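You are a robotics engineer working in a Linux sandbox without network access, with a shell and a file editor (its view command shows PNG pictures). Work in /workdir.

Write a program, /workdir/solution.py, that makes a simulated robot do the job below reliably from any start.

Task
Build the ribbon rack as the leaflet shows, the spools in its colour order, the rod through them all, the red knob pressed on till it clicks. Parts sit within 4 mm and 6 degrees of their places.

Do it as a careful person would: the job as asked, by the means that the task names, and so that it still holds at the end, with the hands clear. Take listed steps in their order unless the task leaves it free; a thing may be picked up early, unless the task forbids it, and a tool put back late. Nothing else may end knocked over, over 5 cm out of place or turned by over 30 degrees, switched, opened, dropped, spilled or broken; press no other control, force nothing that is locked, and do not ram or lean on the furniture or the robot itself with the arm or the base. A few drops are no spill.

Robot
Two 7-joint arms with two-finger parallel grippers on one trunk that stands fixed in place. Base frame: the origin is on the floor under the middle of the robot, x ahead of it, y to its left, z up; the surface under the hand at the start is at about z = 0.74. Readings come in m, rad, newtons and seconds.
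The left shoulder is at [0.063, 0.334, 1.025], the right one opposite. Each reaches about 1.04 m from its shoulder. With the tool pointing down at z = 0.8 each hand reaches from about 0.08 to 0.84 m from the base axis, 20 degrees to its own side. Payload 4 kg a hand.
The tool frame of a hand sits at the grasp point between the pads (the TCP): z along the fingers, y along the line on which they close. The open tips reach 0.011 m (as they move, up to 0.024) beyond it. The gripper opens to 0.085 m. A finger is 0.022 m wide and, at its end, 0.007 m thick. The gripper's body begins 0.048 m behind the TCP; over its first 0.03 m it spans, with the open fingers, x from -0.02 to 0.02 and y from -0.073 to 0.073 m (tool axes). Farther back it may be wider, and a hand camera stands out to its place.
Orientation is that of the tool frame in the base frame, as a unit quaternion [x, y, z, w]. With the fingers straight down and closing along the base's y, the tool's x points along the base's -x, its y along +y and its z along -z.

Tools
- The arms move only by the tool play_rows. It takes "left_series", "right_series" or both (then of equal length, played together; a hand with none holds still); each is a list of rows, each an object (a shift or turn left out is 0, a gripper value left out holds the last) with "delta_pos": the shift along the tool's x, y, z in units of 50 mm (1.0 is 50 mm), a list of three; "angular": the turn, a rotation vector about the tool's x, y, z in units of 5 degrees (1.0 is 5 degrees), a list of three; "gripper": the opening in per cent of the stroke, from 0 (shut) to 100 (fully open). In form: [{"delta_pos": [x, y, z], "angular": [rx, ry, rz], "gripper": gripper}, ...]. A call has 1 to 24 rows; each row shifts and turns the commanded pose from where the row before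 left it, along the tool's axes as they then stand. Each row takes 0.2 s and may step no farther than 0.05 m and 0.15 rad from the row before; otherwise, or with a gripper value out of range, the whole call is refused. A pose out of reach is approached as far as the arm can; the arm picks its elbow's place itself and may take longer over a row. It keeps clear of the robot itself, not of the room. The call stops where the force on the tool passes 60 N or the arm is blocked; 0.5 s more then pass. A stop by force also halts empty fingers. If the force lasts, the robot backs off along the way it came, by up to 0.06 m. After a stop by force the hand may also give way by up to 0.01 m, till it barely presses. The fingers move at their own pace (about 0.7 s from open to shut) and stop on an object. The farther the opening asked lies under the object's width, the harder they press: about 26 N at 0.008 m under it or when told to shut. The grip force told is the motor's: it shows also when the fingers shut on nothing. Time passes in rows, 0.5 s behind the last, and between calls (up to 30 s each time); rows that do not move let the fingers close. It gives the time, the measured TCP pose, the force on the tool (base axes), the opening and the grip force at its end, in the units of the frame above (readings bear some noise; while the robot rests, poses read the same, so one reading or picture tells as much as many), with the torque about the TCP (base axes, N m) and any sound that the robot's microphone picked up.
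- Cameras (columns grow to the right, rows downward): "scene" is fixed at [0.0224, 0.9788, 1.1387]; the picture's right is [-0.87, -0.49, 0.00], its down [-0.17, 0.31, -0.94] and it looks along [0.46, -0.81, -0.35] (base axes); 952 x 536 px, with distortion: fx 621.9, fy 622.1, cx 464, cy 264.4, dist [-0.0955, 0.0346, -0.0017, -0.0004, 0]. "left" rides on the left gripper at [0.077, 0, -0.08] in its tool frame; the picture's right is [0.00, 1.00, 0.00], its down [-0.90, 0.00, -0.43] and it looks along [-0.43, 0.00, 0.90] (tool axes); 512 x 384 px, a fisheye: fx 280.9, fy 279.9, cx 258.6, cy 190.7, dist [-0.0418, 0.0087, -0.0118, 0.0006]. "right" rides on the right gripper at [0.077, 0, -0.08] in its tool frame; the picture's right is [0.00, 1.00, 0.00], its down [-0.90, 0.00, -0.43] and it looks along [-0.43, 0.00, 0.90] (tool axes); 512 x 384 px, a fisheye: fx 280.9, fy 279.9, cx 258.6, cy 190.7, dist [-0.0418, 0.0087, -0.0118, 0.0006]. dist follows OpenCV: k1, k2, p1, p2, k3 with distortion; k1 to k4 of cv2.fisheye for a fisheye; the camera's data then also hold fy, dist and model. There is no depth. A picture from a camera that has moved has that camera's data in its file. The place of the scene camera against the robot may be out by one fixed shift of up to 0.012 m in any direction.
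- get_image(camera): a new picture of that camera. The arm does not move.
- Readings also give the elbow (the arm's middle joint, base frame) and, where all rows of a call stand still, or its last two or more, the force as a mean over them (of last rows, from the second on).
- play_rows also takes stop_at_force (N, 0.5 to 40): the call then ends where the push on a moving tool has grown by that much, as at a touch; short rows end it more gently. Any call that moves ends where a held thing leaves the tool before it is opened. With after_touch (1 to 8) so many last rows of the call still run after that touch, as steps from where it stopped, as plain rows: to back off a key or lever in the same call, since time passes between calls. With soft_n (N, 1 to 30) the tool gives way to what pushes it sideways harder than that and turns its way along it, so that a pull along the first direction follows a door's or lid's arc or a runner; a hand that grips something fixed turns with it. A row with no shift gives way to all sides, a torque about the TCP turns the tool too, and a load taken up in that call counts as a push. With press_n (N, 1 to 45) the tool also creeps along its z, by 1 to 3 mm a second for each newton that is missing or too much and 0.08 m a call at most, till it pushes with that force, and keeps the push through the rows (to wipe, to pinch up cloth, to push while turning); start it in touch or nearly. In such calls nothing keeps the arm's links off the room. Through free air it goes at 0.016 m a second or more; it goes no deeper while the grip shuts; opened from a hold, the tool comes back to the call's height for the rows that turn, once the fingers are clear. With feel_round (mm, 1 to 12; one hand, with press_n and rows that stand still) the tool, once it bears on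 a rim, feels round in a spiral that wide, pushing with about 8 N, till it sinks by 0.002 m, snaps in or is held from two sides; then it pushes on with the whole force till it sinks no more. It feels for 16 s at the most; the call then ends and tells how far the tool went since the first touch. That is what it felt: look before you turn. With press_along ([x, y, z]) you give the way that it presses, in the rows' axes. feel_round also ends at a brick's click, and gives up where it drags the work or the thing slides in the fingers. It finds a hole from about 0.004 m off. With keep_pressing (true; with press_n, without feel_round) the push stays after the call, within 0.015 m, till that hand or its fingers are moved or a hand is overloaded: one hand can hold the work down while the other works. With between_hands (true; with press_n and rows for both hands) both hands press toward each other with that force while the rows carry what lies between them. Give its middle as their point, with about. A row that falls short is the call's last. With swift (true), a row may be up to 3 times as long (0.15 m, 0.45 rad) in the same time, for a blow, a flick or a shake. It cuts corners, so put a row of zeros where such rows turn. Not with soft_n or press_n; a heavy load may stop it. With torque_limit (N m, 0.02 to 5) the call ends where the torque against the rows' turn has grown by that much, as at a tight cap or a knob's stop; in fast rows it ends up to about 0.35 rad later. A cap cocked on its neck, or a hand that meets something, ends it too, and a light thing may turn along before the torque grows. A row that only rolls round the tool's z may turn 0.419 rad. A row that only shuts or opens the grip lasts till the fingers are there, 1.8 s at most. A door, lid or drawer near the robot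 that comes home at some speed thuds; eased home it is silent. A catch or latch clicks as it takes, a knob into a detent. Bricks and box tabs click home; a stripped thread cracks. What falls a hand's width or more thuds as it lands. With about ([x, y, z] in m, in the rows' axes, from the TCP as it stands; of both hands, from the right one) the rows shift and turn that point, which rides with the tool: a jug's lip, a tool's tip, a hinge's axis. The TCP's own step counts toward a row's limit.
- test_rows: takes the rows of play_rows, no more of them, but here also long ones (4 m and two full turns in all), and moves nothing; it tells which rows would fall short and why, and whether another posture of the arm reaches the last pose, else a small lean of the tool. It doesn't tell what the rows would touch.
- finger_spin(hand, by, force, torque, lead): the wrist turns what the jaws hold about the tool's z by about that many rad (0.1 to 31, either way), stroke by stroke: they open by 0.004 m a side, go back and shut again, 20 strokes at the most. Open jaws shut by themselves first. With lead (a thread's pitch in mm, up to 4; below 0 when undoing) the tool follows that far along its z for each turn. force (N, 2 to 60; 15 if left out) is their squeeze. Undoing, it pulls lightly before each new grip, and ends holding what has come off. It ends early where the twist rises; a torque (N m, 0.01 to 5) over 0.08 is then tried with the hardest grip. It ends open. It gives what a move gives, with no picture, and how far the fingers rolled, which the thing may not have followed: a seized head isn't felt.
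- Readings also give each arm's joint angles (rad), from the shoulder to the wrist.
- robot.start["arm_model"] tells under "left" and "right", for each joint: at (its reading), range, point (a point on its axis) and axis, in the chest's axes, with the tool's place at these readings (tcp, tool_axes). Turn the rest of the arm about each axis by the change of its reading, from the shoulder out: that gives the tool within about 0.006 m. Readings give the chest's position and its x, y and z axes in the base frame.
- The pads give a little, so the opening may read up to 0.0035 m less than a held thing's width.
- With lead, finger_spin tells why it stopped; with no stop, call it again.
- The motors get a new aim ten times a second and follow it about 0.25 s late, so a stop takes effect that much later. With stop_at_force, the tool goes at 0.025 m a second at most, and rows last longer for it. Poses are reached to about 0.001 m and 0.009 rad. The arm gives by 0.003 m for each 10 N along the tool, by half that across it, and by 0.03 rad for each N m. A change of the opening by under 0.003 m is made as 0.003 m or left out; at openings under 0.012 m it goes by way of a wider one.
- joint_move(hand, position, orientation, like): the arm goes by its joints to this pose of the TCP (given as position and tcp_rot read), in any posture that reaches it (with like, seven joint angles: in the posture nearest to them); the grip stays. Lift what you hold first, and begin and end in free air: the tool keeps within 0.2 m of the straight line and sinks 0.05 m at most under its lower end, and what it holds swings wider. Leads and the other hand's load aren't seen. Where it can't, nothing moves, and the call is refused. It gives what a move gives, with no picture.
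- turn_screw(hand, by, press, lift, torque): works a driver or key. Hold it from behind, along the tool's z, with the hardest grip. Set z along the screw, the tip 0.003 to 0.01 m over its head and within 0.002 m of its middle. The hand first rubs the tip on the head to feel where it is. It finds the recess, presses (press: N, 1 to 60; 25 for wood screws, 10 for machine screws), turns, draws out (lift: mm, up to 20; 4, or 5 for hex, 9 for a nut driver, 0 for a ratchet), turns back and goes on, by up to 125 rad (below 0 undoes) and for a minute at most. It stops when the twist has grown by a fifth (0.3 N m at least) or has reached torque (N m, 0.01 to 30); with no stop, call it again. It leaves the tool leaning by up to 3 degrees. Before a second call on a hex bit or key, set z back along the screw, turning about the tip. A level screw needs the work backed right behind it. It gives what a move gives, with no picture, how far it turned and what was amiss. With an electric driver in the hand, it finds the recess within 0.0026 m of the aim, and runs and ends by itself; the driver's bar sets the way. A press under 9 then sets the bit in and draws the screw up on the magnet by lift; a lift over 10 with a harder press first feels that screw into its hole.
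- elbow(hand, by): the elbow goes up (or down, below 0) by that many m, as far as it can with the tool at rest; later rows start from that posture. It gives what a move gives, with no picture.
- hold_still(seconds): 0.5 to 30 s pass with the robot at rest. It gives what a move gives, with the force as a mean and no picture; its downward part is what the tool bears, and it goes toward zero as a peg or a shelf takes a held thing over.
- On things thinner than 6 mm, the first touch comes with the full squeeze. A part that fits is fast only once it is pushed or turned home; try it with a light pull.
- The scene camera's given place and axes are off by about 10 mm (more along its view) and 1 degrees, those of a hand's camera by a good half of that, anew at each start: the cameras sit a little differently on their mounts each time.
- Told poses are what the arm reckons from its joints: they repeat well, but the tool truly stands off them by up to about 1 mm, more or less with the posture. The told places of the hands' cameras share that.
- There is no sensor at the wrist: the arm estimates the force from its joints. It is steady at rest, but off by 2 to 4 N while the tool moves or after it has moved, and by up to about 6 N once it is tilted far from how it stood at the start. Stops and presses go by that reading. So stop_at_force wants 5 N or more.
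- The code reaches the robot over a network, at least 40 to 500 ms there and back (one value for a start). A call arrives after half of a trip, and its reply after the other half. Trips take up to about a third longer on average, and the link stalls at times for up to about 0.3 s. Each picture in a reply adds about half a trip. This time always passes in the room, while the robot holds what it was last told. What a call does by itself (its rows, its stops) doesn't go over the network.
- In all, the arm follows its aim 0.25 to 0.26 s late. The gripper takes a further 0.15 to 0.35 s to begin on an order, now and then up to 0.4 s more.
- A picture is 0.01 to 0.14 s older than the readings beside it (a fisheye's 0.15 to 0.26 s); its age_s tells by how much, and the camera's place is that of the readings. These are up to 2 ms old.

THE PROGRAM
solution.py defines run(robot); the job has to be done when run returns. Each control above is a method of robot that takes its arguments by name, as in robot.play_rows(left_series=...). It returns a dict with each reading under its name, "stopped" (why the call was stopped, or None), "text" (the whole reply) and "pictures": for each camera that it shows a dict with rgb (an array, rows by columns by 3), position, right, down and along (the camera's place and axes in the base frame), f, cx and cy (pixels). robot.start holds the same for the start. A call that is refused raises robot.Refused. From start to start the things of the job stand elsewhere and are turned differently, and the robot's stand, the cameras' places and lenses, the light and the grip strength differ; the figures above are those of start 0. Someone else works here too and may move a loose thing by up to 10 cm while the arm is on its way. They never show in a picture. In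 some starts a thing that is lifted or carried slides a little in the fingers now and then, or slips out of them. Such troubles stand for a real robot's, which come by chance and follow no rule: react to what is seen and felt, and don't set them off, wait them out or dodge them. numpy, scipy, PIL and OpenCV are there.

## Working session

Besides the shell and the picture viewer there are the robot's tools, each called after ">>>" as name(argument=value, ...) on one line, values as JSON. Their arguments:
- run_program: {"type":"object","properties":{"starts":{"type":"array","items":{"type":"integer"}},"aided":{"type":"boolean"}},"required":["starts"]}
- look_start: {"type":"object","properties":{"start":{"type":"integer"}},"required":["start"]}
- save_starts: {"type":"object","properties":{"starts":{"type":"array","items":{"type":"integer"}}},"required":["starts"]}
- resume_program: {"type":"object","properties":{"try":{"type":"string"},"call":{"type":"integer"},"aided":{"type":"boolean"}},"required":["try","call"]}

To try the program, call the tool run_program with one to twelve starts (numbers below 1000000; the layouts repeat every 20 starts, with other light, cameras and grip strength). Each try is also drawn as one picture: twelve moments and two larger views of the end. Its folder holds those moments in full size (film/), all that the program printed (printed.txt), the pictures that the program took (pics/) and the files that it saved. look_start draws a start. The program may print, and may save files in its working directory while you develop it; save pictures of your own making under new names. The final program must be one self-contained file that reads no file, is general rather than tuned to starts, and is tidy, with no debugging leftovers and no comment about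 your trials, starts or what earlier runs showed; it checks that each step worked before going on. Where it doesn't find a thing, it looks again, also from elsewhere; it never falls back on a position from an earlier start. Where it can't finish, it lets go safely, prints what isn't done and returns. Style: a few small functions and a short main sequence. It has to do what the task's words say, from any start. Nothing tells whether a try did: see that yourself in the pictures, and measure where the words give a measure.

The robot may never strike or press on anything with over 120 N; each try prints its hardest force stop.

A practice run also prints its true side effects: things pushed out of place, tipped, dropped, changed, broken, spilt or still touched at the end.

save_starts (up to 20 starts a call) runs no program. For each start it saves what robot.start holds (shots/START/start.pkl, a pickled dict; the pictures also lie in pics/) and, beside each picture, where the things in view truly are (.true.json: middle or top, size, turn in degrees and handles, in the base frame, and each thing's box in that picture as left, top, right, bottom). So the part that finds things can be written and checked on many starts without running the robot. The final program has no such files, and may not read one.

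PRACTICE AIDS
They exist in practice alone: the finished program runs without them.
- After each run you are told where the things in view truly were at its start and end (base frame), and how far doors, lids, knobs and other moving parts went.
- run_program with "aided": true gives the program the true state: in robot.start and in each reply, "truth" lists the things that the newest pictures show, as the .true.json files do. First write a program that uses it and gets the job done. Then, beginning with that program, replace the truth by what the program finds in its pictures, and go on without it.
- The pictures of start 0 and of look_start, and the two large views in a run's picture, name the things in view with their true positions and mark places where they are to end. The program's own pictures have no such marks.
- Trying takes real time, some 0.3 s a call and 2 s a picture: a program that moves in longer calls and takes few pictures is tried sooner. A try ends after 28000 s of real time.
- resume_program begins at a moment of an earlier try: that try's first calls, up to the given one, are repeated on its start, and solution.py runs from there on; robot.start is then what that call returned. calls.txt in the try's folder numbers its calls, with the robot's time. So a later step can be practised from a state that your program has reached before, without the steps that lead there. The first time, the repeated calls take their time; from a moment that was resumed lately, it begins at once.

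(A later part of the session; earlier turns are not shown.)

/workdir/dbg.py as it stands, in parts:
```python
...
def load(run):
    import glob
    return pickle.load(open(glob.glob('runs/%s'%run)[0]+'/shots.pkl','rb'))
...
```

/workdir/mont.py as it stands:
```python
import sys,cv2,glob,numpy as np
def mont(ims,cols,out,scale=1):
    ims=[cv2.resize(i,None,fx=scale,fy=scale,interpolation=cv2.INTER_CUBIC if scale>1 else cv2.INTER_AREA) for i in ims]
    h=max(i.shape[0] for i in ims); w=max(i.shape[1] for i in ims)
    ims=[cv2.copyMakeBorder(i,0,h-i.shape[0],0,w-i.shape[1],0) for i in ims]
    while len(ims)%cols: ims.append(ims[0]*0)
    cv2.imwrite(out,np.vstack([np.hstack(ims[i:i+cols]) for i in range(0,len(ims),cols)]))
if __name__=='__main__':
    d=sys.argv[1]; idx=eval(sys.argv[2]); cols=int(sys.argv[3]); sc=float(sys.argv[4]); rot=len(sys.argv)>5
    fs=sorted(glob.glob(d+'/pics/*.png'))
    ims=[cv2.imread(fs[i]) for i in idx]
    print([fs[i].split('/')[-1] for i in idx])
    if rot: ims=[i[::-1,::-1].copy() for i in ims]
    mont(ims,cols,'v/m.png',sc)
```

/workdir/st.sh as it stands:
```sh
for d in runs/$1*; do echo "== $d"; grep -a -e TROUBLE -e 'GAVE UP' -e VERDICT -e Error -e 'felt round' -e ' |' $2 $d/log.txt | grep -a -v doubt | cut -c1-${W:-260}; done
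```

>>> run_program(starts=[31,32,33,34,35,36,37,38], aided=true)

```text
start 31: the program ran to its end; ended at 192 s after 145 calls; force stops 0; side effects: none; picture: runs/019_start31/film.png
truly, at the start (base frame, m): ribbon rack base middle [0.44, 0.072, 0.754], turned -87.0 degrees; rack end middle [0.482, 0.415, 0.784], turned -91.0 degrees; guide bar middle [0.389, 0.365, 0.757], turned -91.0 degrees; rack end middle [0.481, 0.315, 0.784], turned -91.0 degrees; guide bar middle [0.345, 0.366, 0.757], turned -91.0 degrees; pink ribbon spool middle [0.352, -0.202, 0.775], turned -166.0 degrees; orange ribbon spool middle [0.435, -0.12, 0.775], turned -166.0 degrees; yellow ribbon spool middle [0.463, -0.237, 0.775], turned -166.0 degrees; green ribbon spool middle [0.337, -0.144, 0.775], turned -166.0 degrees; blue ribbon spool middle [0.38, -0.319, 0.775], turned -166.0 degrees; purple ribbon spool middle [0.449, -0.178, 0.775], turned -166.0 degrees; spool rod middle [0.297, 0.366, 0.764], turned -105.0 degrees; red end knob middle [0.281, -0.189, 0.765], turned 104.0 degrees; white ribbon spool middle [0.366, -0.26, 0.775], turned -166.0 degrees; ribbon spool board middle [0.387, -0.224, 0.75], turned -76.0 degrees; rack parts board middle [0.409, 0.365, 0.75], turned -91.0 degrees
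truly, at the end (base frame, m): ribbon rack base middle [0.44, 0.072, 0.754], turned -87.0 degrees; rack end middle [0.463, 0.339, 0.784], turned -90.0 degrees; guide bar middle [0.389, 0.365, 0.757], turned -91.0 degrees; rack end middle [0.481, 0.315, 0.784], turned -91.0 degrees; guide bar middle [0.345, 0.366, 0.757], turned -91.0 degrees; pink ribbon spool middle [0.352, -0.202, 0.775], turned -166.0 degrees; orange ribbon spool middle [0.435, -0.12, 0.775], turned -166.0 degrees; yellow ribbon spool middle [0.463, -0.237, 0.775], turned -166.0 degrees; green ribbon spool middle [0.337, -0.144, 0.775], turned -166.0 degrees; blue ribbon spool middle [0.38, -0.319, 0.775], turned -166.0 degrees; purple ribbon spool middle [0.449, -0.178, 0.775], turned -166.0 degrees; spool rod middle [0.297, 0.366, 0.764], turned -170.0 degrees; red end knob middle [0.281, -0.189, 0.765], turned 104.0 degrees; white ribbon spool middle [0.366, -0.26, 0.775], turned -166.0 degrees; rack parts board middle [0.409, 0.365, 0.75], turned -91.0 degrees; ribbon spool board middle [0.387, -0.224, 0.75], turned -76.0 degrees
Stopped: the fingers did not close on it
Not fitted: right end, left end, pink spool, orange spool, yellow spool, green spool, blue spool, purple spool, far bar, near bar, rod, knob

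start 32: the program ran to its end; ended at 940 s after 608 calls; force stops 0; side effects: none; picture: runs/019_start32/film.png
truly, at the start (base frame, m): ribbon rack base middle [0.471, 0.133, 0.754], turned -80.0 degrees; rack end middle [0.525, 0.48, 0.784], turned -91.0 degrees; guide bar middle [0.432, 0.432, 0.757], turned -91.0 degrees; rack end middle [0.524, 0.38, 0.784], turned -91.0 degrees; guide bar middle [0.388, 0.432, 0.757], turned -91.0 degrees; pink ribbon spool middle [0.402, -0.171, 0.775], turned -166.0 degrees; orange ribbon spool middle [0.484, -0.088, 0.775], turned -166.0 degrees; yellow ribbon spool middle [0.514, -0.205, 0.775], turned -166.0 degrees; green ribbon spool middle [0.387, -0.113, 0.775], turned -166.0 degrees; blue ribbon spool middle [0.431, -0.287, 0.775], turned -166.0 degrees; purple ribbon spool middle [0.499, -0.146, 0.775], turned -166.0 degrees; spool rod middle [0.34, 0.433, 0.764], turned -105.0 degrees; red end knob middle [0.331, -0.158, 0.765], turned 105.0 degrees; white ribbon spool middle [0.417, -0.229, 0.775], turned -166.0 degrees; ribbon spool board middle [0.438, -0.193, 0.75], turned -76.0 degrees; ribbon rack leaflet middle [0.758, 0.116, 0.873], turned -94.0 degrees
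truly, at the end (base frame, m): ribbon rack base middle [0.47, 0.134, 0.754], turned -80.0 degrees; rack end middle [0.334, 0.136, 0.745], turned 4.0 degrees; guide bar middle [0.423, 0.129, 0.775], turned -78.0 degrees; rack end middle [0.487, 0.039, 0.78], turned -80.0 degrees; guide bar middle [0.515, 0.143, 0.769], turned -79.0 degrees; pink ribbon spool middle [0.457, 0.206, 0.783], turned 10.0 degrees; orange ribbon spool middle [0.463, 0.177, 0.783], turned -170.0 degrees; yellow ribbon spool middle [0.468, 0.149, 0.783], turned 10.0 degrees; green ribbon spool middle [0.473, 0.12, 0.783], turned -170.0 degrees; blue ribbon spool middle [0.477, 0.092, 0.783], turned 10.0 degrees; purple ribbon spool middle [0.481, 0.063, 0.783], turned 10.0 degrees; spool rod middle [0.34, 0.433, 0.764], turned -179.0 degrees; red end knob middle [0.333, -0.157, 0.765], turned 41.0 degrees; white ribbon spool middle [0.419, -0.228, 0.775], turned -166.0 degrees; rack parts board middle [0.452, 0.432, 0.75], turned -91.0 degrees; ribbon spool board middle [0.44, -0.192, 0.75], turned -76.0 degrees
Stopped: stopped in row 2 (right hand): the arm was blocked (upper arm on something outside); the commanded pose is now the measured one
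Not fitted: left end, rod, knob

start 33: the program ran to its end; ended at 211 s after 111 calls; force stops 0; side effects: none; picture: runs/019_start33/film.png
truly, at the start (base frame, m): ribbon rack base middle [0.541, 0.064, 0.754], turned -99.0 degrees; rack end middle [0.565, 0.444, 0.784], turned -85.0 degrees; guide bar middle [0.478, 0.386, 0.757], turned -85.0 degrees; rack end middle [0.574, 0.345, 0.784], turned -85.0 degrees; guide bar middle [0.434, 0.382, 0.757], turned -85.0 degrees; pink ribbon spool middle [0.466, -0.201, 0.775], turned 159.0 degrees; orange ribbon spool middle [0.581, -0.18, 0.775], turned 159.0 degrees; yellow ribbon spool middle [0.538, -0.292, 0.775], turned 159.0 degrees; green ribbon spool middle [0.488, -0.145, 0.775], turned 159.0 degrees; blue ribbon spool middle [0.424, -0.313, 0.775], turned 159.0 degrees; purple ribbon spool middle [0.56, -0.236, 0.775], turned 159.0 degrees; spool rod middle [0.387, 0.377, 0.764], turned -99.0 degrees; red end knob middle [0.416, -0.149, 0.765], turned 70.0 degrees; white ribbon spool middle [0.445, -0.257, 0.775], turned 159.0 degrees; ribbon spool board middle [0.483, -0.239, 0.75], turned -111.0 degrees; rack parts board middle [0.498, 0.388, 0.75], turned -85.0 degrees
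truly, at the end (base frame, m): ribbon rack base middle [0.541, 0.064, 0.754], turned -99.0 degrees; rack end middle [0.387, 0.114, 0.778], turned -89.0 degrees; guide bar middle [0.478, 0.386, 0.757], turned -85.0 degrees; rack end middle [0.574, 0.345, 0.784], turned -85.0 degrees; guide bar middle [0.434, 0.382, 0.757], turned -85.0 degrees; pink ribbon spool middle [0.466, -0.201, 0.775], turned 159.0 degrees; orange ribbon spool middle [0.581, -0.18, 0.775], turned 159.0 degrees; yellow ribbon spool middle [0.538, -0.292, 0.775], turned 159.0 degrees; green ribbon spool middle [0.488, -0.145, 0.775], turned 159.0 degrees; blue ribbon spool middle [0.424, -0.313, 0.775], turned 159.0 degrees; purple ribbon spool middle [0.56, -0.236, 0.775], turned 159.0 degrees; spool rod middle [0.387, 0.377, 0.764], turned -116.0 degrees; red end knob middle [0.416, -0.149, 0.765], turned 70.0 degrees; white ribbon spool middle [0.445, -0.257, 0.775], turned 159.0 degrees; rack parts board middle [0.498, 0.388, 0.75], turned -85.0 degrees; ribbon spool board middle [0.483, -0.239, 0.75], turned -111.0 degrees
Stopped: stopped in row 2 (right hand): the arm was blocked; the commanded pose is now the measured one
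Not fitted: right end, left end, pink spool, orange spool, yellow spool, green spool, blue spool, purple spool, far bar, near bar, rod, knob

start 34: the program ran to its end; ended at 1095 s after 655 calls; force stops 0; side effects: none; picture: runs/019_start34/film.png
truly, at the start (base frame, m): ribbon rack base middle [0.445, 0.062, 0.754], turned -93.0 degrees; rack end middle [0.47, 0.437, 0.784], turned -79.0 degrees; guide bar middle [0.389, 0.37, 0.757], turned -79.0 degrees; rack end middle [0.489, 0.339, 0.784], turned -79.0 degrees; guide bar middle [0.346, 0.362, 0.757], turned -79.0 degrees; pink ribbon spool middle [0.38, -0.2, 0.775], turned 167.0 degrees; orange ribbon spool middle [0.491, -0.164, 0.775], turned 167.0 degrees; yellow ribbon spool middle [0.465, -0.281, 0.775], turned 167.0 degrees; green ribbon spool middle [0.393, -0.142, 0.775], turned 167.0 degrees; blue ribbon spool middle [0.354, -0.317, 0.775], turned 167.0 degrees; purple ribbon spool middle [0.478, -0.222, 0.775], turned 167.0 degrees; spool rod middle [0.298, 0.353, 0.764], turned -93.0 degrees; red end knob middle [0.323, -0.156, 0.765], turned 78.0 degrees; white ribbon spool middle [0.367, -0.259, 0.775], turned 167.0 degrees; ribbon spool board middle [0.402, -0.236, 0.75], turned -103.0 degrees; ribbon rack leaflet middle [0.708, 0.074, 0.873], turned -91.0 degrees
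truly, at the end (base frame, m): ribbon rack base middle [0.444, 0.052, 0.754], turned -93.0 degrees; rack end middle [0.448, 0.148, 0.78], turned -93.0 degrees; guide bar middle [0.493, 0.049, 0.773], turned 87.0 degrees; rack end middle [0.439, -0.044, 0.78], turned -93.0 degrees; guide bar middle [0.395, 0.054, 0.773], turned 87.0 degrees; pink ribbon spool middle [0.446, 0.126, 0.782], turned -3.0 degrees; orange ribbon spool middle [0.447, 0.097, 0.783], turned -3.0 degrees; yellow ribbon spool middle [0.444, 0.068, 0.783], turned 177.0 degrees; green ribbon spool middle [0.444, 0.039, 0.783], turned 177.0 degrees; blue ribbon spool middle [0.442, 0.01, 0.783], turned 177.0 degrees; purple ribbon spool middle [0.44, -0.02, 0.783], turned 177.0 degrees; spool rod middle [0.444, 0.057, 0.783], turned 177.0 degrees; red end knob middle [0.439, -0.062, 0.783], turned 177.0 degrees; white ribbon spool middle [0.371, -0.259, 0.775], turned 167.0 degrees; ribbon spool board middle [0.406, -0.237, 0.75], turned -103.0 degrees; rack parts board middle [0.409, 0.374, 0.75], turned -79.0 degrees

start 35: the program ran to its end; ended at 233 s after 147 calls; force stops 0; side effects: none; picture: runs/019_start35/film.png
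truly, at the start (base frame, m): ribbon rack base middle [0.426, 0.107, 0.754], turned -95.0 degrees; rack end middle [0.473, 0.467, 0.784], turned -88.0 degrees; guide bar middle [0.383, 0.414, 0.757], turned -88.0 degrees; rack end middle [0.477, 0.367, 0.784], turned -88.0 degrees; guide bar middle [0.339, 0.412, 0.757], turned -88.0 degrees; pink ribbon spool middle [0.355, -0.149, 0.775], turned 165.0 degrees; orange ribbon spool middle [0.468, -0.117, 0.775], turned 165.0 degrees; yellow ribbon spool middle [0.436, -0.233, 0.775], turned 165.0 degrees; green ribbon spool middle [0.371, -0.091, 0.775], turned 165.0 degrees; blue ribbon spool middle [0.324, -0.264, 0.775], turned 165.0 degrees; purple ribbon spool middle [0.452, -0.175, 0.775], turned 165.0 degrees; spool rod middle [0.291, 0.411, 0.764], turned -102.0 degrees; red end knob middle [0.3, -0.102, 0.765], turned 75.0 degrees; white ribbon spool middle [0.34, -0.206, 0.775], turned 165.0 degrees; ribbon spool board middle [0.376, -0.185, 0.75], turned -105.0 degrees; ribbon rack leaflet middle [0.697, 0.128, 0.873], turned -81.0 degrees
truly, at the end (base frame, m): ribbon rack base middle [0.426, 0.107, 0.754], turned -95.0 degrees; rack end middle [0.461, 0.384, 0.784], turned -88.0 degrees; guide bar middle [0.383, 0.414, 0.757], turned -88.0 degrees; rack end middle [0.477, 0.367, 0.784], turned -88.0 degrees; guide bar middle [0.339, 0.412, 0.757], turned -88.0 degrees; pink ribbon spool middle [0.355, -0.149, 0.775], turned 165.0 degrees; orange ribbon spool middle [0.468, -0.117, 0.775], turned 165.0 degrees; yellow ribbon spool middle [0.436, -0.233, 0.775], turned 165.0 degrees; green ribbon spool middle [0.371, -0.091, 0.775], turned 165.0 degrees; blue ribbon spool middle [0.324, -0.264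, 0.775], turned 165.0 degrees; purple ribbon spool middle [0.452, -0.175, 0.775], turned 165.0 degrees; spool rod middle [0.291, 0.411, 0.764], turned -167.0 degrees; red end knob middle [0.3, -0.102, 0.765], turned 75.0 degrees; rack parts board middle [0.403, 0.414, 0.75], turned -88.0 degrees; white ribbon spool middle [0.34, -0.206, 0.775], turned 165.0 degrees; ribbon spool board middle [0.376, -0.185, 0.75], turned -105.0 degrees
Stopped: the fingers did not close on it
Not fitted: right end, left end, pink spool, orange spool, yellow spool, green spool, blue spool, purple spool, far bar, near bar, rod, knob

start 36: the program ran to its end; ended at 157 s after 88 calls; force stops 0; side effects: rack end1 is still touched; picture: runs/019_start36/film.png
truly, at the start (base frame, m): ribbon rack base middle [0.488, 0.011, 0.754], turned -87.0 degrees; rack end middle [0.498, 0.409, 0.784], turned -67.0 degrees; guide bar middle [0.433, 0.327, 0.757], turned -67.0 degrees; rack end middle [0.537, 0.317, 0.784], turned -67.0 degrees; guide bar middle [0.393, 0.31, 0.757], turned -67.0 degrees; pink ribbon spool middle [0.39, -0.277, 0.775], turned -160.0 degrees; orange ribbon spool middle [0.463, -0.186, 0.775], turned -160.0 degrees; yellow ribbon spool middle [0.505, -0.299, 0.775], turned -160.0 degrees; green ribbon spool middle [0.37, -0.221, 0.775], turned -160.0 degrees; blue ribbon spool middle [0.432, -0.39, 0.775], turned -160.0 degrees; purple ribbon spool middle [0.484, -0.243, 0.775], turned -160.0 degrees; spool rod middle [0.348, 0.291, 0.764], turned -81.0 degrees; red end knob middle [0.318, -0.272, 0.765], turned 111.0 degrees; white ribbon spool middle [0.411, -0.334, 0.775], turned -160.0 degrees; ribbon spool board middle [0.428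, -0.295, 0.75], turned -70.0 degrees; rack parts board middle [0.452, 0.335, 0.75], turned -67.0 degrees
truly, at the end (base frame, m): ribbon rack base middle [0.488, 0.011, 0.754], turned -87.0 degrees; rack end middle [0.498, 0.414, 0.784], turned -66.0 degrees; guide bar middle [0.434, 0.332, 0.757], turned -66.0 degrees; rack end middle [0.54, -0.278, 0.951], turned 16.0 degrees; guide bar middle [0.394, 0.314, 0.757], turned -66.0 degrees; pink ribbon spool middle [0.39, -0.277, 0.775], turned -160.0 degrees; orange ribbon spool middle [0.463, -0.186, 0.775], turned -160.0 degrees; yellow ribbon spool middle [0.505, -0.299, 0.775], turned -160.0 degrees; green ribbon spool middle [0.37, -0.221, 0.775], turned -160.0 degrees; blue ribbon spool middle [0.432, -0.39, 0.775], turned -160.0 degrees; purple ribbon spool middle [0.484, -0.243, 0.775], turned -160.0 degrees; spool rod middle [0.35, 0.295, 0.764], turned -154.0 degrees; red end knob middle [0.318, -0.272, 0.765], turned 111.0 degrees; white ribbon spool middle [0.411, -0.334, 0.775], turned -160.0 degrees; rack parts board middle [0.452, 0.339, 0.75], turned -66.0 degrees; ribbon spool board middle [0.428, -0.295, 0.75], turned -70.0 degrees
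Stopped: the left hand did not get where it should
Not fitted: right end, left end, pink spool, orange spool, yellow spool, green spool, blue spool, purple spool, far bar, near bar, rod, knob

start 37: the program ran to its end; ended at 213 s after 152 calls; force stops 0; side effects: none; picture: runs/019_start37/film.png
truly, at the start (base frame, m): ribbon rack base middle [0.541, 0.056, 0.754], turned -78.0 degrees; rack end middle [0.574, 0.407, 0.784], turned -97.0 degrees; guide bar middle [0.476, 0.369, 0.757], turned -97.0 degrees; rack end middle [0.561, 0.308, 0.784], turned -97.0 degrees; guide bar middle [0.432, 0.375, 0.757], turned -97.0 degrees; pink ribbon spool middle [0.444, -0.216, 0.775], turned -178.0 degrees; orange ribbon spool middle [0.542, -0.152, 0.775], turned -178.0 degrees; yellow ribbon spool middle [0.547, -0.272, 0.775], turned -178.0 degrees; green ribbon spool middle [0.442, -0.156, 0.775], turned -178.0 degrees; blue ribbon spool middle [0.449, -0.336, 0.775], turned -178.0 degrees; purple ribbon spool middle [0.544, -0.212, 0.775], turned -178.0 degrees; spool rod middle [0.385, 0.381, 0.764], turned -112.0 degrees; red end knob middle [0.377, -0.189, 0.765], turned 93.0 degrees; white ribbon spool middle [0.447, -0.276, 0.775], turned -178.0 degrees; ribbon spool board middle [0.475, -0.245, 0.75], turned -88.0 degrees; rack parts board middle [0.496, 0.367, 0.75], turned -97.0 degrees
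truly, at the end (base frame, m): ribbon rack base middle [0.541, 0.056, 0.754], turned -78.0 degrees; rack end middle [0.55, 0.328, 0.784], turned -98.0 degrees; guide bar middle [0.476, 0.369, 0.757], turned -97.0 degrees; rack end middle [0.561, 0.308, 0.784], turned -98.0 degrees; guide bar middle [0.432, 0.375, 0.757], turned -97.0 degrees; pink ribbon spool middle [0.444, -0.216, 0.775], turned -178.0 degrees; orange ribbon spool middle [0.542, -0.152, 0.775], turned -178.0 degrees; yellow ribbon spool middle [0.547, -0.272, 0.775], turned -178.0 degrees; green ribbon spool middle [0.442, -0.156, 0.775], turned -178.0 degrees; blue ribbon spool middle [0.449, -0.336, 0.775], turned -178.0 degrees; purple ribbon spool middle [0.544, -0.212, 0.775], turned -178.0 degrees; spool rod middle [0.385, 0.381, 0.764], turned -98.0 degrees; red end knob middle [0.377, -0.189, 0.765], turned 93.0 degrees; white ribbon spool middle [0.447, -0.276, 0.775], turned -178.0 degrees; rack parts board middle [0.496, 0.367, 0.75], turned -97.0 degrees; ribbon spool board middle [0.475, -0.245, 0.75], turned -88.0 degrees
Stopped: the fingers did not close on it
Not fitted: right end, left end, pink spool, orange spool, yellow spool, green spool, blue spool, purple spool, far bar, near bar, rod, knob

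start 38: the program ran to its end; ended at 1100 s after 673 calls; force stops 0; side effects: none; picture: runs/019_start38/film.png
truly, at the start (base frame, m): ribbon rack base middle [0.487, 0.024, 0.754], turned -80.0 degrees; rack end middle [0.511, 0.37, 0.784], turned -85.0 degrees; guide bar middle [0.423, 0.313, 0.757], turned -85.0 degrees; rack end middle [0.519, 0.27, 0.784], turned -85.0 degrees; guide bar middle [0.379, 0.309, 0.757], turned -85.0 degrees; pink ribbon spool middle [0.4, -0.244, 0.775], turned -168.0 degrees; orange ribbon spool middle [0.486, -0.165, 0.775], turned -168.0 degrees; yellow ribbon spool middle [0.511, -0.283, 0.775], turned -168.0 degrees; green ribbon spool middle [0.388, -0.185, 0.775], turned -168.0 degrees; blue ribbon spool middle [0.425, -0.362, 0.775], turned -168.0 degrees; purple ribbon spool middle [0.498, -0.224, 0.775], turned -168.0 degrees; spool rod middle [0.332, 0.305, 0.764], turned -100.0 degrees; red end knob middle [0.33, -0.228, 0.765], turned 102.0 degrees; white ribbon spool middle [0.413, -0.303, 0.775], turned -168.0 degrees; ribbon spool board middle [0.435, -0.268, 0.75], turned -78.0 degrees; rack parts board middle [0.443, 0.314, 0.75], turned -85.0 degrees
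truly, at the end (base frame, m): ribbon rack base middle [0.49, 0.002, 0.754], turned -80.0 degrees; rack end middle [0.473, 0.097, 0.78], turned -80.0 degrees; guide bar middle [0.538, 0.01, 0.773], turned 100.0 degrees; rack end middle [0.507, -0.092, 0.78], turned -80.0 degrees; guide bar middle [0.442, -0.006, 0.773], turned 100.0 degrees; pink ribbon spool middle [0.478, 0.073, 0.782], turned 10.0 degrees; orange ribbon spool middle [0.482, 0.046, 0.783], turned -170.0 degrees; yellow ribbon spool middle [0.488, 0.015, 0.782], turned -170.0 degrees; green ribbon spool middle [0.492, -0.012, 0.783], turned -170.0 degrees; blue ribbon spool middle [0.497, -0.04, 0.782], turned -170.0 degrees; purple ribbon spool middle [0.503, -0.068, 0.782], turned -170.0 degrees; spool rod middle [0.348, -0.001, 0.75], turned 176.0 degrees; red end knob middle [0.331, -0.228, 0.765], turned 124.0 degrees; white ribbon spool middle [0.413, -0.303, 0.775], turned -168.0 degrees; rack parts board middle [0.441, 0.314, 0.75], turned -85.0 degrees; ribbon spool board middle [0.436, -0.267, 0.75], turned -78.0 degrees
Stopped: it does not go through
Not fitted: rod, knob
```

```bash
cd /workdir; W=190 sh st.sh 019 "-e grasp.*False" | awk '/^==/{n=0} {n++; if(n<=13)print}'
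```

```text
== runs/019_start31
#48 p18 TROUBLE fit_part right end FORCED DROP 0.39 |rack end [463, 339, 784] y-90.0 t0
#67 p24 TROUBLE fit_part right end the fingers did not close on it |rack end [463, 339, 784] y-90.0 t0
#86 p30 TROUBLE fit_part right end the fingers did not close on it |rack end [463, 339, 784] y-90.0 t0
#106 p36 TROUBLE fit_part right end the fingers did not close on it |rack end [463, 339, 784] y-90.0 t0
#124 p42 TROUBLE fit_part right end the fingers did not close on it |rack end [463, 339, 784] y-90.0 t0
#142 p48 TROUBLE fit_part right end the fingers did not close on it |rack end [463, 339, 784] y-90.0 t0
#145 p50 VERDICT   191.90 [] rac:173.5 gui:296.0 rac:154.2 gui:300.5 pin:356.6 ora:235.6 yel:324.5 gre:226.8 blu:353.2 pur:177.9 spo:323.4 red:221.5 |rack end [463, 339, 784] y-90.0 t0
== runs/019_start32
#48 p18 TROUBLE fit_part right end FORCED DROP 0.39 |rack end [494, 342, 784] y-91.0 t0
#141 p42 TROUBLE fit_part pink spool FORCED DROP 0.84 |pink spool [456, 104, 779] y99.0 t168
#150 p46 grasp pink spool 74.33 left False 16 [-3.96 5.94 0] -146.30 [-4.06 -11.14 0]
#207 p56 TROUBLE fit_part orange spool FORCED DROP 0.62 |orange spoo [455, 115, 781] y-58.0 t0
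#216 p60 grasp orange spool 65.03 left False 16 [-0.84 -0.52 0] 151.90 [0 11.86 0]
#355 p87 TROUBLE fit_part purple spool FORCED DROP 0.70 |purple spoo [490, -1, 769] y12.0 t90
#460 p114 TROUBLE? unseated near bar |guide bar [424, 125, 779] y-80.0 t6
#463 p115 TROUBLE? base again 0.18 179 <480.3 132.8 754.0 h5.36>{ribbon ra [471, 134, 754] y-80.0 t0}
#502 p126 TROUBLE? unseated near bar |rack end [385, 26, 768] y1.0 t90; guide bar [424, 129, 775] y94.0 t27; guide bar [516, 142, 769] y-78.0 t3
#504 p127 TROUBLE? base again 0.05 91 <510.5 132.1 754.0 h-16.37>{guide bar [516, 142, 769] y-78.0 t3}
#556 p141 TROUBLE? unseated orange spool |rack end [385, 17, 767] y11.0 t90; guide bar [515, 141, 769] y-79.0 t3
#563 p144 TROUBLE? unseated left end |rack end [385, 17, 767] y11.0 t90; guide bar [515, 141, 769] y-79.0 t3
== runs/019_start33
#47 p18 TROUBLE fit_part right end FORCED DROP 0.39 |rack end [561, 402, 757] y-85.0 t81
#55 p22 grasp right end 118.99 left False 16 [-4.73 -1.4 0] -174.22 [49 14.69 -7.07]
#76 p27 grasp right end 83.35 right False 16 [0.72 -0.19 0] 179.03 [49 -15.2 -11]
#102 p31 TROUBLE fit_part right end stopped in row 2 (right hand): the arm was blocked (upper arm on something outside); the commanded pose is now the measured one |rack end [380, 50, 930] y
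#103 p31 TROUBLE fit_part right end stopped in row 2 (right hand): the arm was blocked; the commanded pose is now the measured one |rack end [380, 49, 930] y-90.0 t0
#104 p31 TROUBLE fit_part right end stopped in row 2 (right hand): the arm was blocked; the commanded pose is now the measured one |rack end [380, 49, 930] y-90.0 t0
#105 p31 TROUBLE fit_part right end stopped in row 2 (right hand): the arm was blocked (upper arm on something outside); the commanded pose is now the measured one |rack end [380, 49, 930] y
#106 p31 TROUBLE fit_part right end stopped in row 2 (right hand): the arm was blocked; the commanded pose is now the measured one |rack end [380, 49, 930] y-90.0 t0
#107 p31 TROUBLE clear_hands  stopped in row 2 (right hand): the arm was blocked (upper arm on something outside); the commanded pose is now the measured one |rack end [380, 49, 929] y-90.0 
#111 p33 VERDICT   209.80 ['thud109'] rac:174.9 gui:315.1 rac:187.1 gui:316.2 pin:347.6 ora:289.0 yel:370.5 gre:201.4 blu:351.8 pur:230.6 spo:345.7 red:147.6 |rack end [387, 114, 778] y-89.0
== runs/019_start34
#47 p18 TROUBLE fit_part right end FORCED DROP 0.39 |rack end [474, 288, 784] y-79.0 t0
#138 p42 TROUBLE fit_part pink spool FORCED DROP 0.84 |pink spool [442, 51, 781] y96.0 t180
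#147 p46 grasp pink spool 65.62 left False 16 [1.13 -0.61 0] 136.66 [0 11.86 0]
#197 p56 TROUBLE fit_part orange spool FORCED DROP 0.62 |orange spoo [585, 49, 769] y-3.0 t90
#218 p63 TROUBLE fit_part orange spool the fingers did not close on it |orange spoo [585, 49, 769] y-3.0 t90
#239 p69 TROUBLE fit_part orange spool the fingers did not close on it |orange spoo [585, 49, 769] y-3.0 t90; rack leafle [716, 74, 873] y-91.0 t0
#372 p101 TROUBLE fit_part purple spool FORCED DROP 0.70 |purple spoo [457, -71, 769] y172.0 t90
#481 p131 TROUBLE fit_part rod FORCED DROP 0.81 |spool rod [413, 314, 760] y-150.0 t90
#515 p143 TROUBLE fit_part rod it does not go through |rack base [444, 54, 754] y-93.0 t0; spool rod [456, 273, 781] y173.0 t91
#578 p164 TROUBLE fit_part knob FORCED DROP 0.65 |rack base [444, 54, 754] y-93.0 t0; red end kno [400, -112, 759] y179.0 t88
#655 p176 VERDICT   1094.00 ['thud371', 'thud577', 'snap629'] rac:1.0 gui:0.4 rac:0.1 gui:0.6 pin:2.8 ora:1.8 yel:1.8 gre:1.7 blu:1.5 pur:0.7 spo:0.7 red:1.2 |rack base [444, 52, 754] y-93.0
== runs/019_start35
#49 p18 TROUBLE fit_part right end FORCED DROP 0.39 |rack end [461, 384, 784] y-88.0 t0
#69 p24 TROUBLE fit_part right end the fingers did not close on it |rack end [461, 384, 784] y-88.0 t0
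#87 p30 TROUBLE fit_part right end the fingers did not close on it |rack end [461, 384, 784] y-88.0 t0
#106 p36 TROUBLE fit_part right end the fingers did not close on it |rack end [461, 384, 784] y-88.0 t0
#125 p42 TROUBLE fit_part right end the fingers did not close on it |rack end [461, 384, 784] y-88.0 t0
#144 p48 TROUBLE fit_part right end the fingers did not close on it |rack end [461, 384, 784] y-88.0 t0
#147 p50 VERDICT   232.40 [] rac:183.4 gui:303.2 rac:169.9 gui:303.6 pin:337.3 ora:270.2 yel:354.7 gre:191.4 blu:342.2 pur:212.4 spo:329.3 red:151.0 |rack end [461, 384, 784] y-88.0 t0
== runs/019_start36
#44 p17 TROUBLE fit_part right end it slipped out of the fingers |rack end [523, 354, 757] y113.0 t99
#52 p21 grasp right end 88.78 right False 16 [11.87 -19.54 0] -160.57 [54.2 13.8 -14.7]
#66 p23 TROUBLE fit_part right end stopped in row 5 (right hand): the arm was blocked (hand on the other arm); the commanded pose is now the measured one |rack end [524, 345, 798] y96.0 t99
#67 p23 TROUBLE fit_part right end stopped in row 3 (right hand): the arm was blocked (hand on the other arm); the commanded pose is now the measured one |rack end [516, 333, 800] y84.0 t102
#68 p23 TROUBLE fit_part right end stopped in row 3 (right hand): the arm was blocked (hand on the other arm); the commanded pose is now the measured one |rack end [510, 321, 803] y78.0 t104
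#69 p23 TROUBLE fit_part right end stopped in row 3 (right hand): the arm was blocked (hand on the other arm); the commanded pose is now the measured one |rack end [503, 310, 807] y74.0 t106
#74 p23 TROUBLE fit_part right end the left hand did not get where it should |rack end [540, -278, 952] y16.0 t96
#76 p23 TROUBLE clear_hands  the left hand did not get where it should |rack end [540, -278, 951] y16.0 t96
#78 p23 TROUBLE clear_hands  the left hand did not get where it should |rack end [540, -278, 951] y16.0 t96
#80 p23 TROUBLE clear_hands  the left hand did not get where it should |rack end [540, -278, 951] y16.0 t96
#82 p23 TROUBLE clear_hands  the left hand did not get where it should |rack end [540, -278, 951] y16.0 t96
#84 p23 TROUBLE clear_hands  the left hand did not get where it should |rack end [540, -278, 951] y16.0 t96
== runs/019_start37
#46 p18 TROUBLE fit_part right end FORCED DROP 0.39 |rack end [550, 328, 784] y-98.0 t0
#67 p24 TROUBLE fit_part right end the fingers did not close on it |rack end [550, 328, 784] y-98.0 t0
#89 p30 TROUBLE fit_part right end the fingers did not close on it |rack end [550, 328, 784] y-98.0 t0
#109 p36 TROUBLE fit_part right end the fingers did not close on it |rack end [550, 328, 784] y-98.0 t0
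#128 p42 TROUBLE fit_part right end the fingers did not close on it |rack end [550, 328, 784] y-98.0 t0
#149 p48 TROUBLE fit_part right end the fingers did not close on it |rack end [550, 328, 784] y-98.0 t0
#152 p50 VERDICT   213.00 ['thud45'] rac:180.5 gui:323.6 rac:163.1 gui:335.2 pin:352.7 ora:250.9 yel:342.4 gre:222.7 blu:363.9 pur:197.6 spo:356.7 red:230.9 |rack end [550, 328, 784] y-98.0 
== runs/019_start38
#48 p18 TROUBLE fit_part right end FORCED DROP 0.39 |rack end [497, 230, 784] y-85.0 t3
#140 p42 TROUBLE fit_part pink spool FORCED DROP 0.84 |pink spool [481, 14, 781] y123.0 t180
#149 p46 grasp pink spool 65.36 left False 16 [1.04 -0.31 0] 148.14 [0 11.86 0]
#195 p56 TROUBLE fit_part orange spool FORCED DROP 0.62 |orange spoo [493, -17, 783] y-169.0 t90
#308 p83 TROUBLE fit_part purple spool FORCED DROP 0.70 |purple spoo [515, -136, 764] y105.0 t163
#316 p87 grasp purple spool 88.04 left False 16 [-21.87 8.28 0] 121.13 [4.06 -11.14 0]
#447 p115 TROUBLE fit_part rod FORCED DROP 0.81 |spool rod [376, 271, 760] y-161.0 t90
#470 p122 TROUBLE fit_part rod the fingers did not close on it |spool rod [376, 271, 760] y-161.0 t90
#524 p141 TROUBLE fit_part rod it does not go through |rack base [487, 14, 754] y-80.0 t0; purple spoo [503, -62, 789] y-172.0 t103; spool rod [482, 40, 786] y-122.0 t88
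#565 p155 TROUBLE fit_part rod it does not go through |rack base [489, 7, 754] y-80.0 t0; rack end [507, -91, 780] y-80.0 t6; purple spoo [504, -70, 789] y-172.0 t103; spool rod [485, 32, 78
#606 p168 TROUBLE fit_part rod it slipped out of the fingers |rack base [489, 5, 754] y-80.0 t0; spool rod [484, 38, 782] y-173.0 t91
#660 p187 TROUBLE fit_part rod it does not go through |rack base [490, 2, 754] y-80.0 t0; spool rod [486, 23, 784] y-168.0 t89
```

```bash
cd /workdir && sed -n '80,104p' runs/019_start33/trace.txt | cut -c1-210; python - <<'EOF'
from dbg import *
for r,ps in (('019_start33',range(27,33)),('019_start34',range(46,52))):
  S=load(r)
  for p in ps:
    l=S[p][2]; print(r,p,S[p][0],[(l[h+'_elbow'],l[h+'_joint angles']) for h in (['right'] if r[-1]=='3' else ['left'])])
EOF
```

```text
80 t164.0 r [448.7 49.2 806] [1.0, -0.008, 0.003, -0.007] F[1.1, 0.9, 0.5] w0.0464  
81 picture p29 right
82 t166.3 r [450.5 50.7 803.4] [1.0, -0.008, 0.003, -0.007] F[0.8, 0.1, 0.0] w0.0464  
83 t167.3 r [451 49.4 802.3] [1.0, -0.008, 0.003, -0.007] F[0.3, 0.3, 0.6] w0.0461  
84 t168.3 r [450.5 49.7 803.4] [1.0, -0.008, 0.003, -0.007] F[0.3, 0.1, 0.6] w0.0464  
85 t170.9 r [450.8 51.1 761.9] [1.0, -0.008, 0.003, -0.007] F[1.1, -0.6, 3.8] w0.0461 {'stop_at_force': 7.0} 
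86 t173.0 r [451.4 50.1 763.6] [1.0, -0.01, 0.001, -0.004] F[0.7, -3.0, 8.6] w0.0299  
87 t174.8 r [450.9 50.1 858.2] [1.0, -0.009, 0.0, -0.006] F[-0.6, 0.2, -1.2] w0.0299  
88 t176.2 r [429.8 29.9 921.1] [1.0, 0.0, 0.0, -0.002] F[1.2, 0.9, 0.4] w0.0299  
89 t179.4 r [430.5 29.3 919.2] [-0.707, 0.002, -0.002, 0.707] F[-0.7, 0.6, 1.0] w0.0299  
90 t182.1 l [381.3 45.3 1035.1] [1.0, -0.002, -0.002, -0.002] F[0.3, -0.4, 0.4] w0.0853  
91 picture p30 left
92 t184.9 l [379.6 49.4 1004.5] [1.0, 0.001, -0.003, 0.002] F[-0.3, 0.9, 0.4] w0.0264  
93 picture p31 left
94 t186.5 l [379.6 49.5 1001.5] [1.0, 0.001, -0.003, 0.002] F[-0.8, 0.3, 0.4] w0.0264  
95 t187.5 l [379.4 50.7 1000.3] [1.0, 0.001, -0.003, 0.002] F[-1.0, 0.0, 0.5] w0.0264  
96 t188.5 l [380.6 49.6 1001.8] [1.0, 0.001, -0.002, 0.002] F[-0.8, -0.8, 0.8] w0.0264  
97 t189.6 l [380.5 49.6 1001.6] [1.0, 0.001, -0.003, 0.002] F[-0.7, -0.8, 0.8] w0.0264  
98 t192.2 l [378.7 49.8 959.1] [1.0, 0.001, -0.003, 0.002] F[0.6, -0.3, -0.8] w0.0264 {'stop_at_force': 7.0} 
99 t193.6 l [379.2 50.2 959.3] [1.0, 0.001, -0.002, 0.002] F[0.4, -0.6, -0.9] w0.0099  
100 t195.0 r [429.8 30.3 919] [0.707, 0.001, 0.002, -0.707] F[-0.8, 1.2, 2.5] w0.038  
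101 t196.6 r [427.5 -26.2 919.1] [-0.706, -0.003, 0.003, 0.708] F[-1.2, 0.4, 0.5] w0.038  ['the right upper arm leant on something, up to 20 N']
102 t197.8 r [426 -26.5 918.7] [-0.705, -0.002, 0.009, 0.709] F[-2.0, 0.6, 1.3] w0.0853  ['the right upper arm leant on something, up to 58 N', 'hardest press of base, trunk or arm so far: 51 N', 'stops so far:
103 t198.8 r [425 -26.1 920.2] [0.71, 0.001, -0.014, -0.704] F[-0.5, -0.5, 0.2] w0.0853  ['the right upper arm leant on something, up to 45 N', 'hardest press of base, trunk or arm so far: 51 N', 'stops so far:
104 t199.9 r [424.1 -25.9 920.8] [0.714, 0.0, -0.018, -0.7] F[-0.1, -0.4, 0.4] w0.0853  ['the right upper arm leant on something, up to 36 N', 'hardest press of base, trunk or arm so far: 51 N', 'stops so far: 
019_start33 27 right [([0.207, -0.34, 1.419], [-0.028, 0.367, -0.593, 2.068, -0.047, 0.635, -0.483])]
019_start33 28 right [([0.3009, -0.181, 1.3362], [0.574, 0.744, -0.333, 1.417, 0.258, 1.011, -0.976])]
019_start33 29 right [([0.3169, -0.163, 1.3129], [0.593, 0.822, -0.302, 1.475, 0.281, 0.873, -0.998])]
019_start33 30 left [([0.3771, -0.59, 0.9281], [-0.66, 1.819, -1.386, 2.04, 0.005, 0.166, 0.307])]
019_start33 31 left [([0.3771, -0.59, 0.9281], [-0.66, 1.819, -1.386, 2.04, 0.005, 0.166, 0.307])]
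019_start33 32 right [([0.2401, -0.394, 1.4], [-0.302, 0.482, -0.799, 1.574, 0.36, 1.237, -0.559])]
019_start34 46 left [([0.185, 0.3361, 1.427], [-0.005, 0.302, 0.01, 2.077, -0.374, 0.803, 0.279])]
019_start34 47 left [([0.253, 0.199, 1.3749], [0.62, 0.588, -0.042, 1.667, 0.063, 0.897, 0.066])]
019_start34 48 left [([0.2651, 0.191, 1.365], [0.616, 0.63, -0.044, 1.705, 0.068, 0.813, 0.068])]
019_start34 49 right [([0.37, 0.6111, 1.0679], [-0.716, 1.48, -1.042, 2.054, -0.977, 0.541, 1.206])]
019_start34 50 right [([0.37, 0.6111, 1.0679], [-0.716, 1.48, -1.044, 2.054, -0.977, 0.541, 1.206])]
019_start34 51 right [([0.1989, 0.3869, 1.418], [-0.347, 0.372, -0.387, 1.616, 0.154, 1.182, -0.072])]
```

View /workdir/runs/019_start33/film.png

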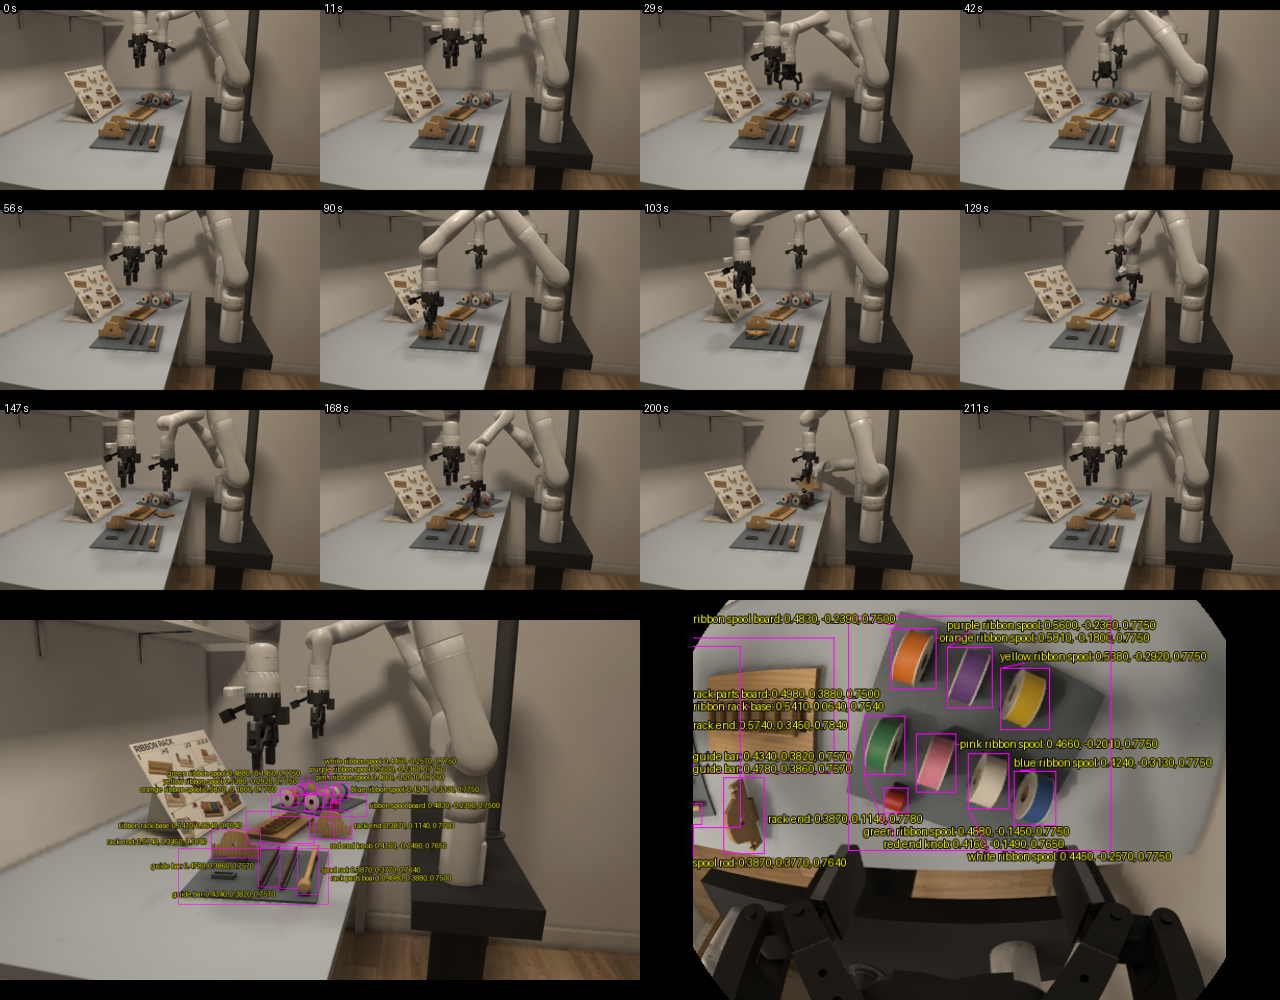

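```bash
cd /workdir && sed -n '53,54p;64,66p;70,75p' runs/019_start36/trace.txt | cut -c1-330; python - <<'EOF'
from dbg import *
S=load('019_start36')
for p in (21,22,24): l=S[p][2]; print(l['left_elbow'],l['left_joint angles'],l['left_position'])
EOF
grep -a -v -e check -e cand runs/019_start34/log.txt | awk -F'[# ]' '($2>=197 && $2<=260) || ($2>=481 && $2<=545)' | cut -c1-200
```

```text
53 t104.2 l [489.9 649.7 990.6] [1.0, -0.003, -0.002, 0.001] F[-0.8, -1.0, 1.8] w0.0848  
54 t108.9 r [448 307.7 864.4] [0.966, 0.164, 0.185, -0.073] F[0.0, -0.5, 0.4] w0.0853  
64 t121.8 r [475.9 322.9 773.4] [0.967, 0.16, 0.187, -0.072] F[-0.9, 0.3, 4.7] w0.0312  
65 t124.3 l [489.7 329.5 990.3] [1.0, -0.002, -0.001, -0.003] F[-0.7, 0.2, 1.3] w0.0848  
66 t126.6 r [471.4 314 816.5] [0.971, 0.165, 0.164, -0.049] F[-1.4, 0.5, -1.3] w0.0312  ['stops so far: 1', 'stopped in row 5 (right hand): the arm was blocked (hand on the other arm); the commanded pose is now the measured one']
70 t133.5 r [450.3 277 839.4] [0.979, 0.181, 0.078, 0.046] F[1.3, -0.6, -8.0] w0.0312  ['right hand out of reach, approached as far as the arm can: row 2 (row 2: the arm would meet the other arm; short by 0.006 m and 0.0 rad)', 'stops so far: 4']
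71 t139.0 r [494.5 -284.4 1014.1] [1.0, 0.001, -0.003, 0.0] F[0.8, 0.6, 0.3] w0.0307  ['stops so far: 4']
72 t140.2 r [489.7 -289.4 988.8] [1.0, 0.0, -0.004, 0.0] F[-0.3, 1.1, 0.7] w0.0307  ['stops so far: 4']
73 t142.5 l [432.8 97 914.2] [0.999, 0.022, 0.012, 0.023] F[0.1, 0.7, 0.7] w0.0848  ['stops so far: 4']
74 t143.4 l [434 100.7 904] [0.999, 0.022, 0.012, 0.024] F[0.6, -1.0, 2.1] w0.0848  ['stops so far: 4']
75 t145.4 l [490.6 313.7 980.4] [1.0, -0.004, 0.011, 0.026] F[-0.5, -0.6, 0.8] w0.0848  ['stops so far: 4']
[0.278, 0.425, 1.3719] [-0.389, 0.599, 0.164, 1.56, -0.351, 1.147, 0.705] [0.5019, 0.485, 0.9003]
[0.264, 0.4449, 1.374] [-0.49, 0.586, 0.274, 1.243, -0.152, 1.335, 0.761] [0.4896, 0.6502, 0.99]
[0.195, 0.3211, 1.4231] [0.103, 0.325, 0.129, 1.651, -0.099, 1.148, 0.065] [0.4907, 0.3099, 0.9912]
#197 p56 TROUBLE fit_part orange spool FORCED DROP 0.62 |orange spoo [585, 49, 769] y-3.0 t90
#199 p57 base 1.00 170 [-0.5 -0.03 0.09] <444.3 63.8 754.0 h-2.79>{ribbon ra [445, 64, 754] y-93.0 t0}
#199 p57 TROUBLE? doubt ['pink spool']
#207 p61 identify orange spool 0.81 <585.5 49.0 769.0 h-2.79>{orange ri [585, 49, 769] y-3.0 t90} [0.05 1 -0.02]
#207 p61    stored? 0.58 <586.8 48.0 775.0 h-2.97>{orange ri [585, 49, 769] y-3.0 t90}
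#207 p61 grasp orange spool -10.39 right True 16 [-1.14 0.06 0] -92.79 [0 0 1.86]
#209 p62 pick orange spool 0.73 115 [0.23 -1.18 -0.02 0.34] <585.6 47.8 769.0 h-2.45>{orange ri [585, 49, 769] y-3.0 t90}
#211 p63 pick orange spool 0.72 109 [-0.2 0.16 0 -0.22] <585.4 48.0 769.0 h-2.67>{orange ri [585, 49, 769] y-3.0 t90}
#215 p63 gripped right 74.50 [0.28 0.32 -25.52 -0.11 -0.07 -0.16]
#218 p63 TROUBLE fit_part orange spool the fingers did not close on it |orange spoo [585, 49, 769] y-3.0 t90
#220 p64 base 0.99 171 [0.32 0.31 -0.07] <444.6 64.1 754.0 h-2.86>{ribbon ra [445, 64, 754] y-93.0 t0}
#227 p67 identify orange spool 0.87 <586.2 48.4 770.6 h177.64>{orange ri [585, 49, 769] y-3.0 t90} [-0.04 -1 -0.01]
#227 p67    stored? 0.51 <587.4 49.9 775.0 h177.57>{orange ri [585, 49, 769] y-3.0 t90}
#227 p67 grasp orange spool -10.67 right True 16 [0.84 -0.03 0] -92.36 [0 0 1.86]
#230 p68 pick orange spool 0.95 116 [-0.57 -1.02 0.01 -0.34] <585.6 47.5 770.6 h-2.69>{orange ri [585, 49, 769] y-3.0 t90}
#232 p69 pick orange spool 0.75 109 [0.07 0.62 -0.01 -0.62] <585.7 48.1 770.6 h-3.31>{orange ri [585, 49, 769] y-3.0 t90}
#236 p69 gripped right 74.50 [-0.35 -0.68 -15.97 0.03 -0.03 -0.39]
#239 p69 TROUBLE fit_part orange spool the fingers did not close on it |orange spoo [585, 49, 769] y-3.0 t90; rack leafle [716, 74, 873] y-91.0 t0
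#241 p70 base 1.00 170 [-0.37 -0.21 0.01] <444.2 63.9 754.0 h-2.85>{ribbon ra [445, 64, 754] y-93.0 t0}
#248 p73 identify orange spool 0.77 <586.6 48.8 771.3 h-3.24>{orange ri [585, 49, 769] y-3.0 t90} [0.06 1 0.01]
#248 p73    stored? 0.54 <587.4 50.1 775.0 h-2.65>{orange ri [585, 49, 769] y-3.0 t90}
#248 p73 grasp orange spool -10.85 right True 16 [0.7 -0.04 0] -93.24 [0 0 1.86]
#251 p74 pick orange spool 0.85 113 [-1.24 -0.41 0 0.31] <585.4 48.4 771.3 h-2.93>{orange ri [585, 49, 769] y-3.0 t90}
#253 p75 pick orange spool 0.72 108 [0.67 0.07 -0 -0.69] <586.0 48.5 771.3 h-3.62>{orange ri [585, 49, 769] y-3.0 t90}
#258 p75 gripped right 56.90 [0.65 0.14 -7.57 -0.05 0.19 -0.54]
#481 p131 TROUBLE fit_part rod FORCED DROP 0.81 |spool rod [413, 314, 760] y-150.0 t90
#483 p132 base 1.00 108 [0.55 -0.3 -0.04] <446.3 65.3 753.9 h-3.10>{ribbon ra [445, 65, 754] y-93.0 t0}
#483 p132 TROUBLE? doubt ['orange spool']
#491 p136 identify rod 0.93 <414.1 314.8 760.7 h29.76>{spool rod [413, 314, 760] y-150.0 t90} [-0.5 0.87 -0.01]
#491 p136    stored? 0.68 <415.5 316.5 764.0 h29.20>{spool rod [413, 314, 760] y-150.0 t90}
#491 p136 grasp rod 113.32 left True 16 [-17.63 -10.08 0] -60.24 [0 117.62 12.7]
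#493 p137 pick rod 1.00 233 [-0.37 -0.82 -0 -0.22] <414.2 313.9 760.7 h29.55>{spool rod [413, 314, 760] y-150.0 t90}
#495 p138 pick rod 1.00 214 [0.19 0.28 0 0.03] <414.2 314.3 760.7 h29.58>{spool rod [413, 314, 760] y-150.0 t90}
#500 p138 gripped left 25.70 [0.24 -0.04 -9.28 0.14 -0.04 -0.07]
#508 p141 measure rod [-0.28 0.77 -1.65 -0.08 2.26 0.17] [0.19 0.11 0.21] [60 217 55 9 31 0 61 31 18 43 49 0] [76 219 58 9 31 0 74 45 43 53 77 16] [-0.53 2.46 11.91 -2.26 0.13 0.13]
#513 p142 base 1.00 107 [-1.53 -0.52 -0.09] <444.9 65.0 754.0 h-2.98>{ribbon ra [445, 65, 754] y-93.0 t0}
#514 p142 rod False [1.15 204.74 -0.19 -0.01 -0.26 0.15]
#515 p143 base 0.91 117 [0.13 -11.73 -0.03] <444.4 53.3 754.0 h-3.01>{ribbon ra [444, 54, 754] y-93.0 t0}
#515 p143 TROUBLE fit_part rod it does not go through |rack base [444, 54, 754] y-93.0 t0; spool rod [456, 273, 781] y173.0 t91
#520 p144 base 1.00 108 [0.18 0.34 -0.08] <444.6 53.6 754.0 h-3.09>{ribbon ra [444, 54, 754] y-93.0 t0}
#520 p144 TROUBLE? doubt ['yellow spool', 'purple spool']
#529 p148 measure rod [-0.38 0.19 0.03 -0.03 2.81 -0.14] [1.37 -0.29 0.13] [55 217 52 8 30 0 64 32 4 44 50 9] [73 222 58 9 30 0 75 46 17 57 73 22] [-1 2.56 17.56 -5.07 0.11 -0.01]
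#537 p149 base 1.00 105 [-1.71 0.26 -0.01] <444.3 53.7 754.0 h-2.97>{ribbon ra [444, 54, 754] y-93.0 t0}
#538 p149 rod False [1.76 204.67 0.4 0.05 0.21 -0.08]
#539 p150 base 0.99 108 [-0.06 0.21 -0.02] <444.3 53.9 754.0 h-2.99>{ribbon ra [444, 54, 754] y-93.0 t0}
#540 p150 rod False [1.22 179.9 0.6 0.05 0.21 -0.06]
#541 p151 base 1.00 109 [0.04 -0.14 -0.01] <444.3 53.8 754.0 h-3.00>{ribbon ra [444, 54, 754] y-93.0 t0}
#542 p151 rod False [1.76 150.24 0.37 0.07 0.19 -0.12]
#543 p152 base 1.00 107 [-0.1 0.02 -0.01] <444.2 53.8 754.0 h-3.01>{ribbon ra [444, 54, 754] y-93.0 t0}
#544 p152 rod False [2.12 120 0.17 0.07 0.19 -0.12]
#545 p153 base 0.98 108 [-0.02 0.04 -0.05] <444.2 53.8 754.0 h-3.05>{ribbon ra [444, 54, 754] y-93.0 t0}
```

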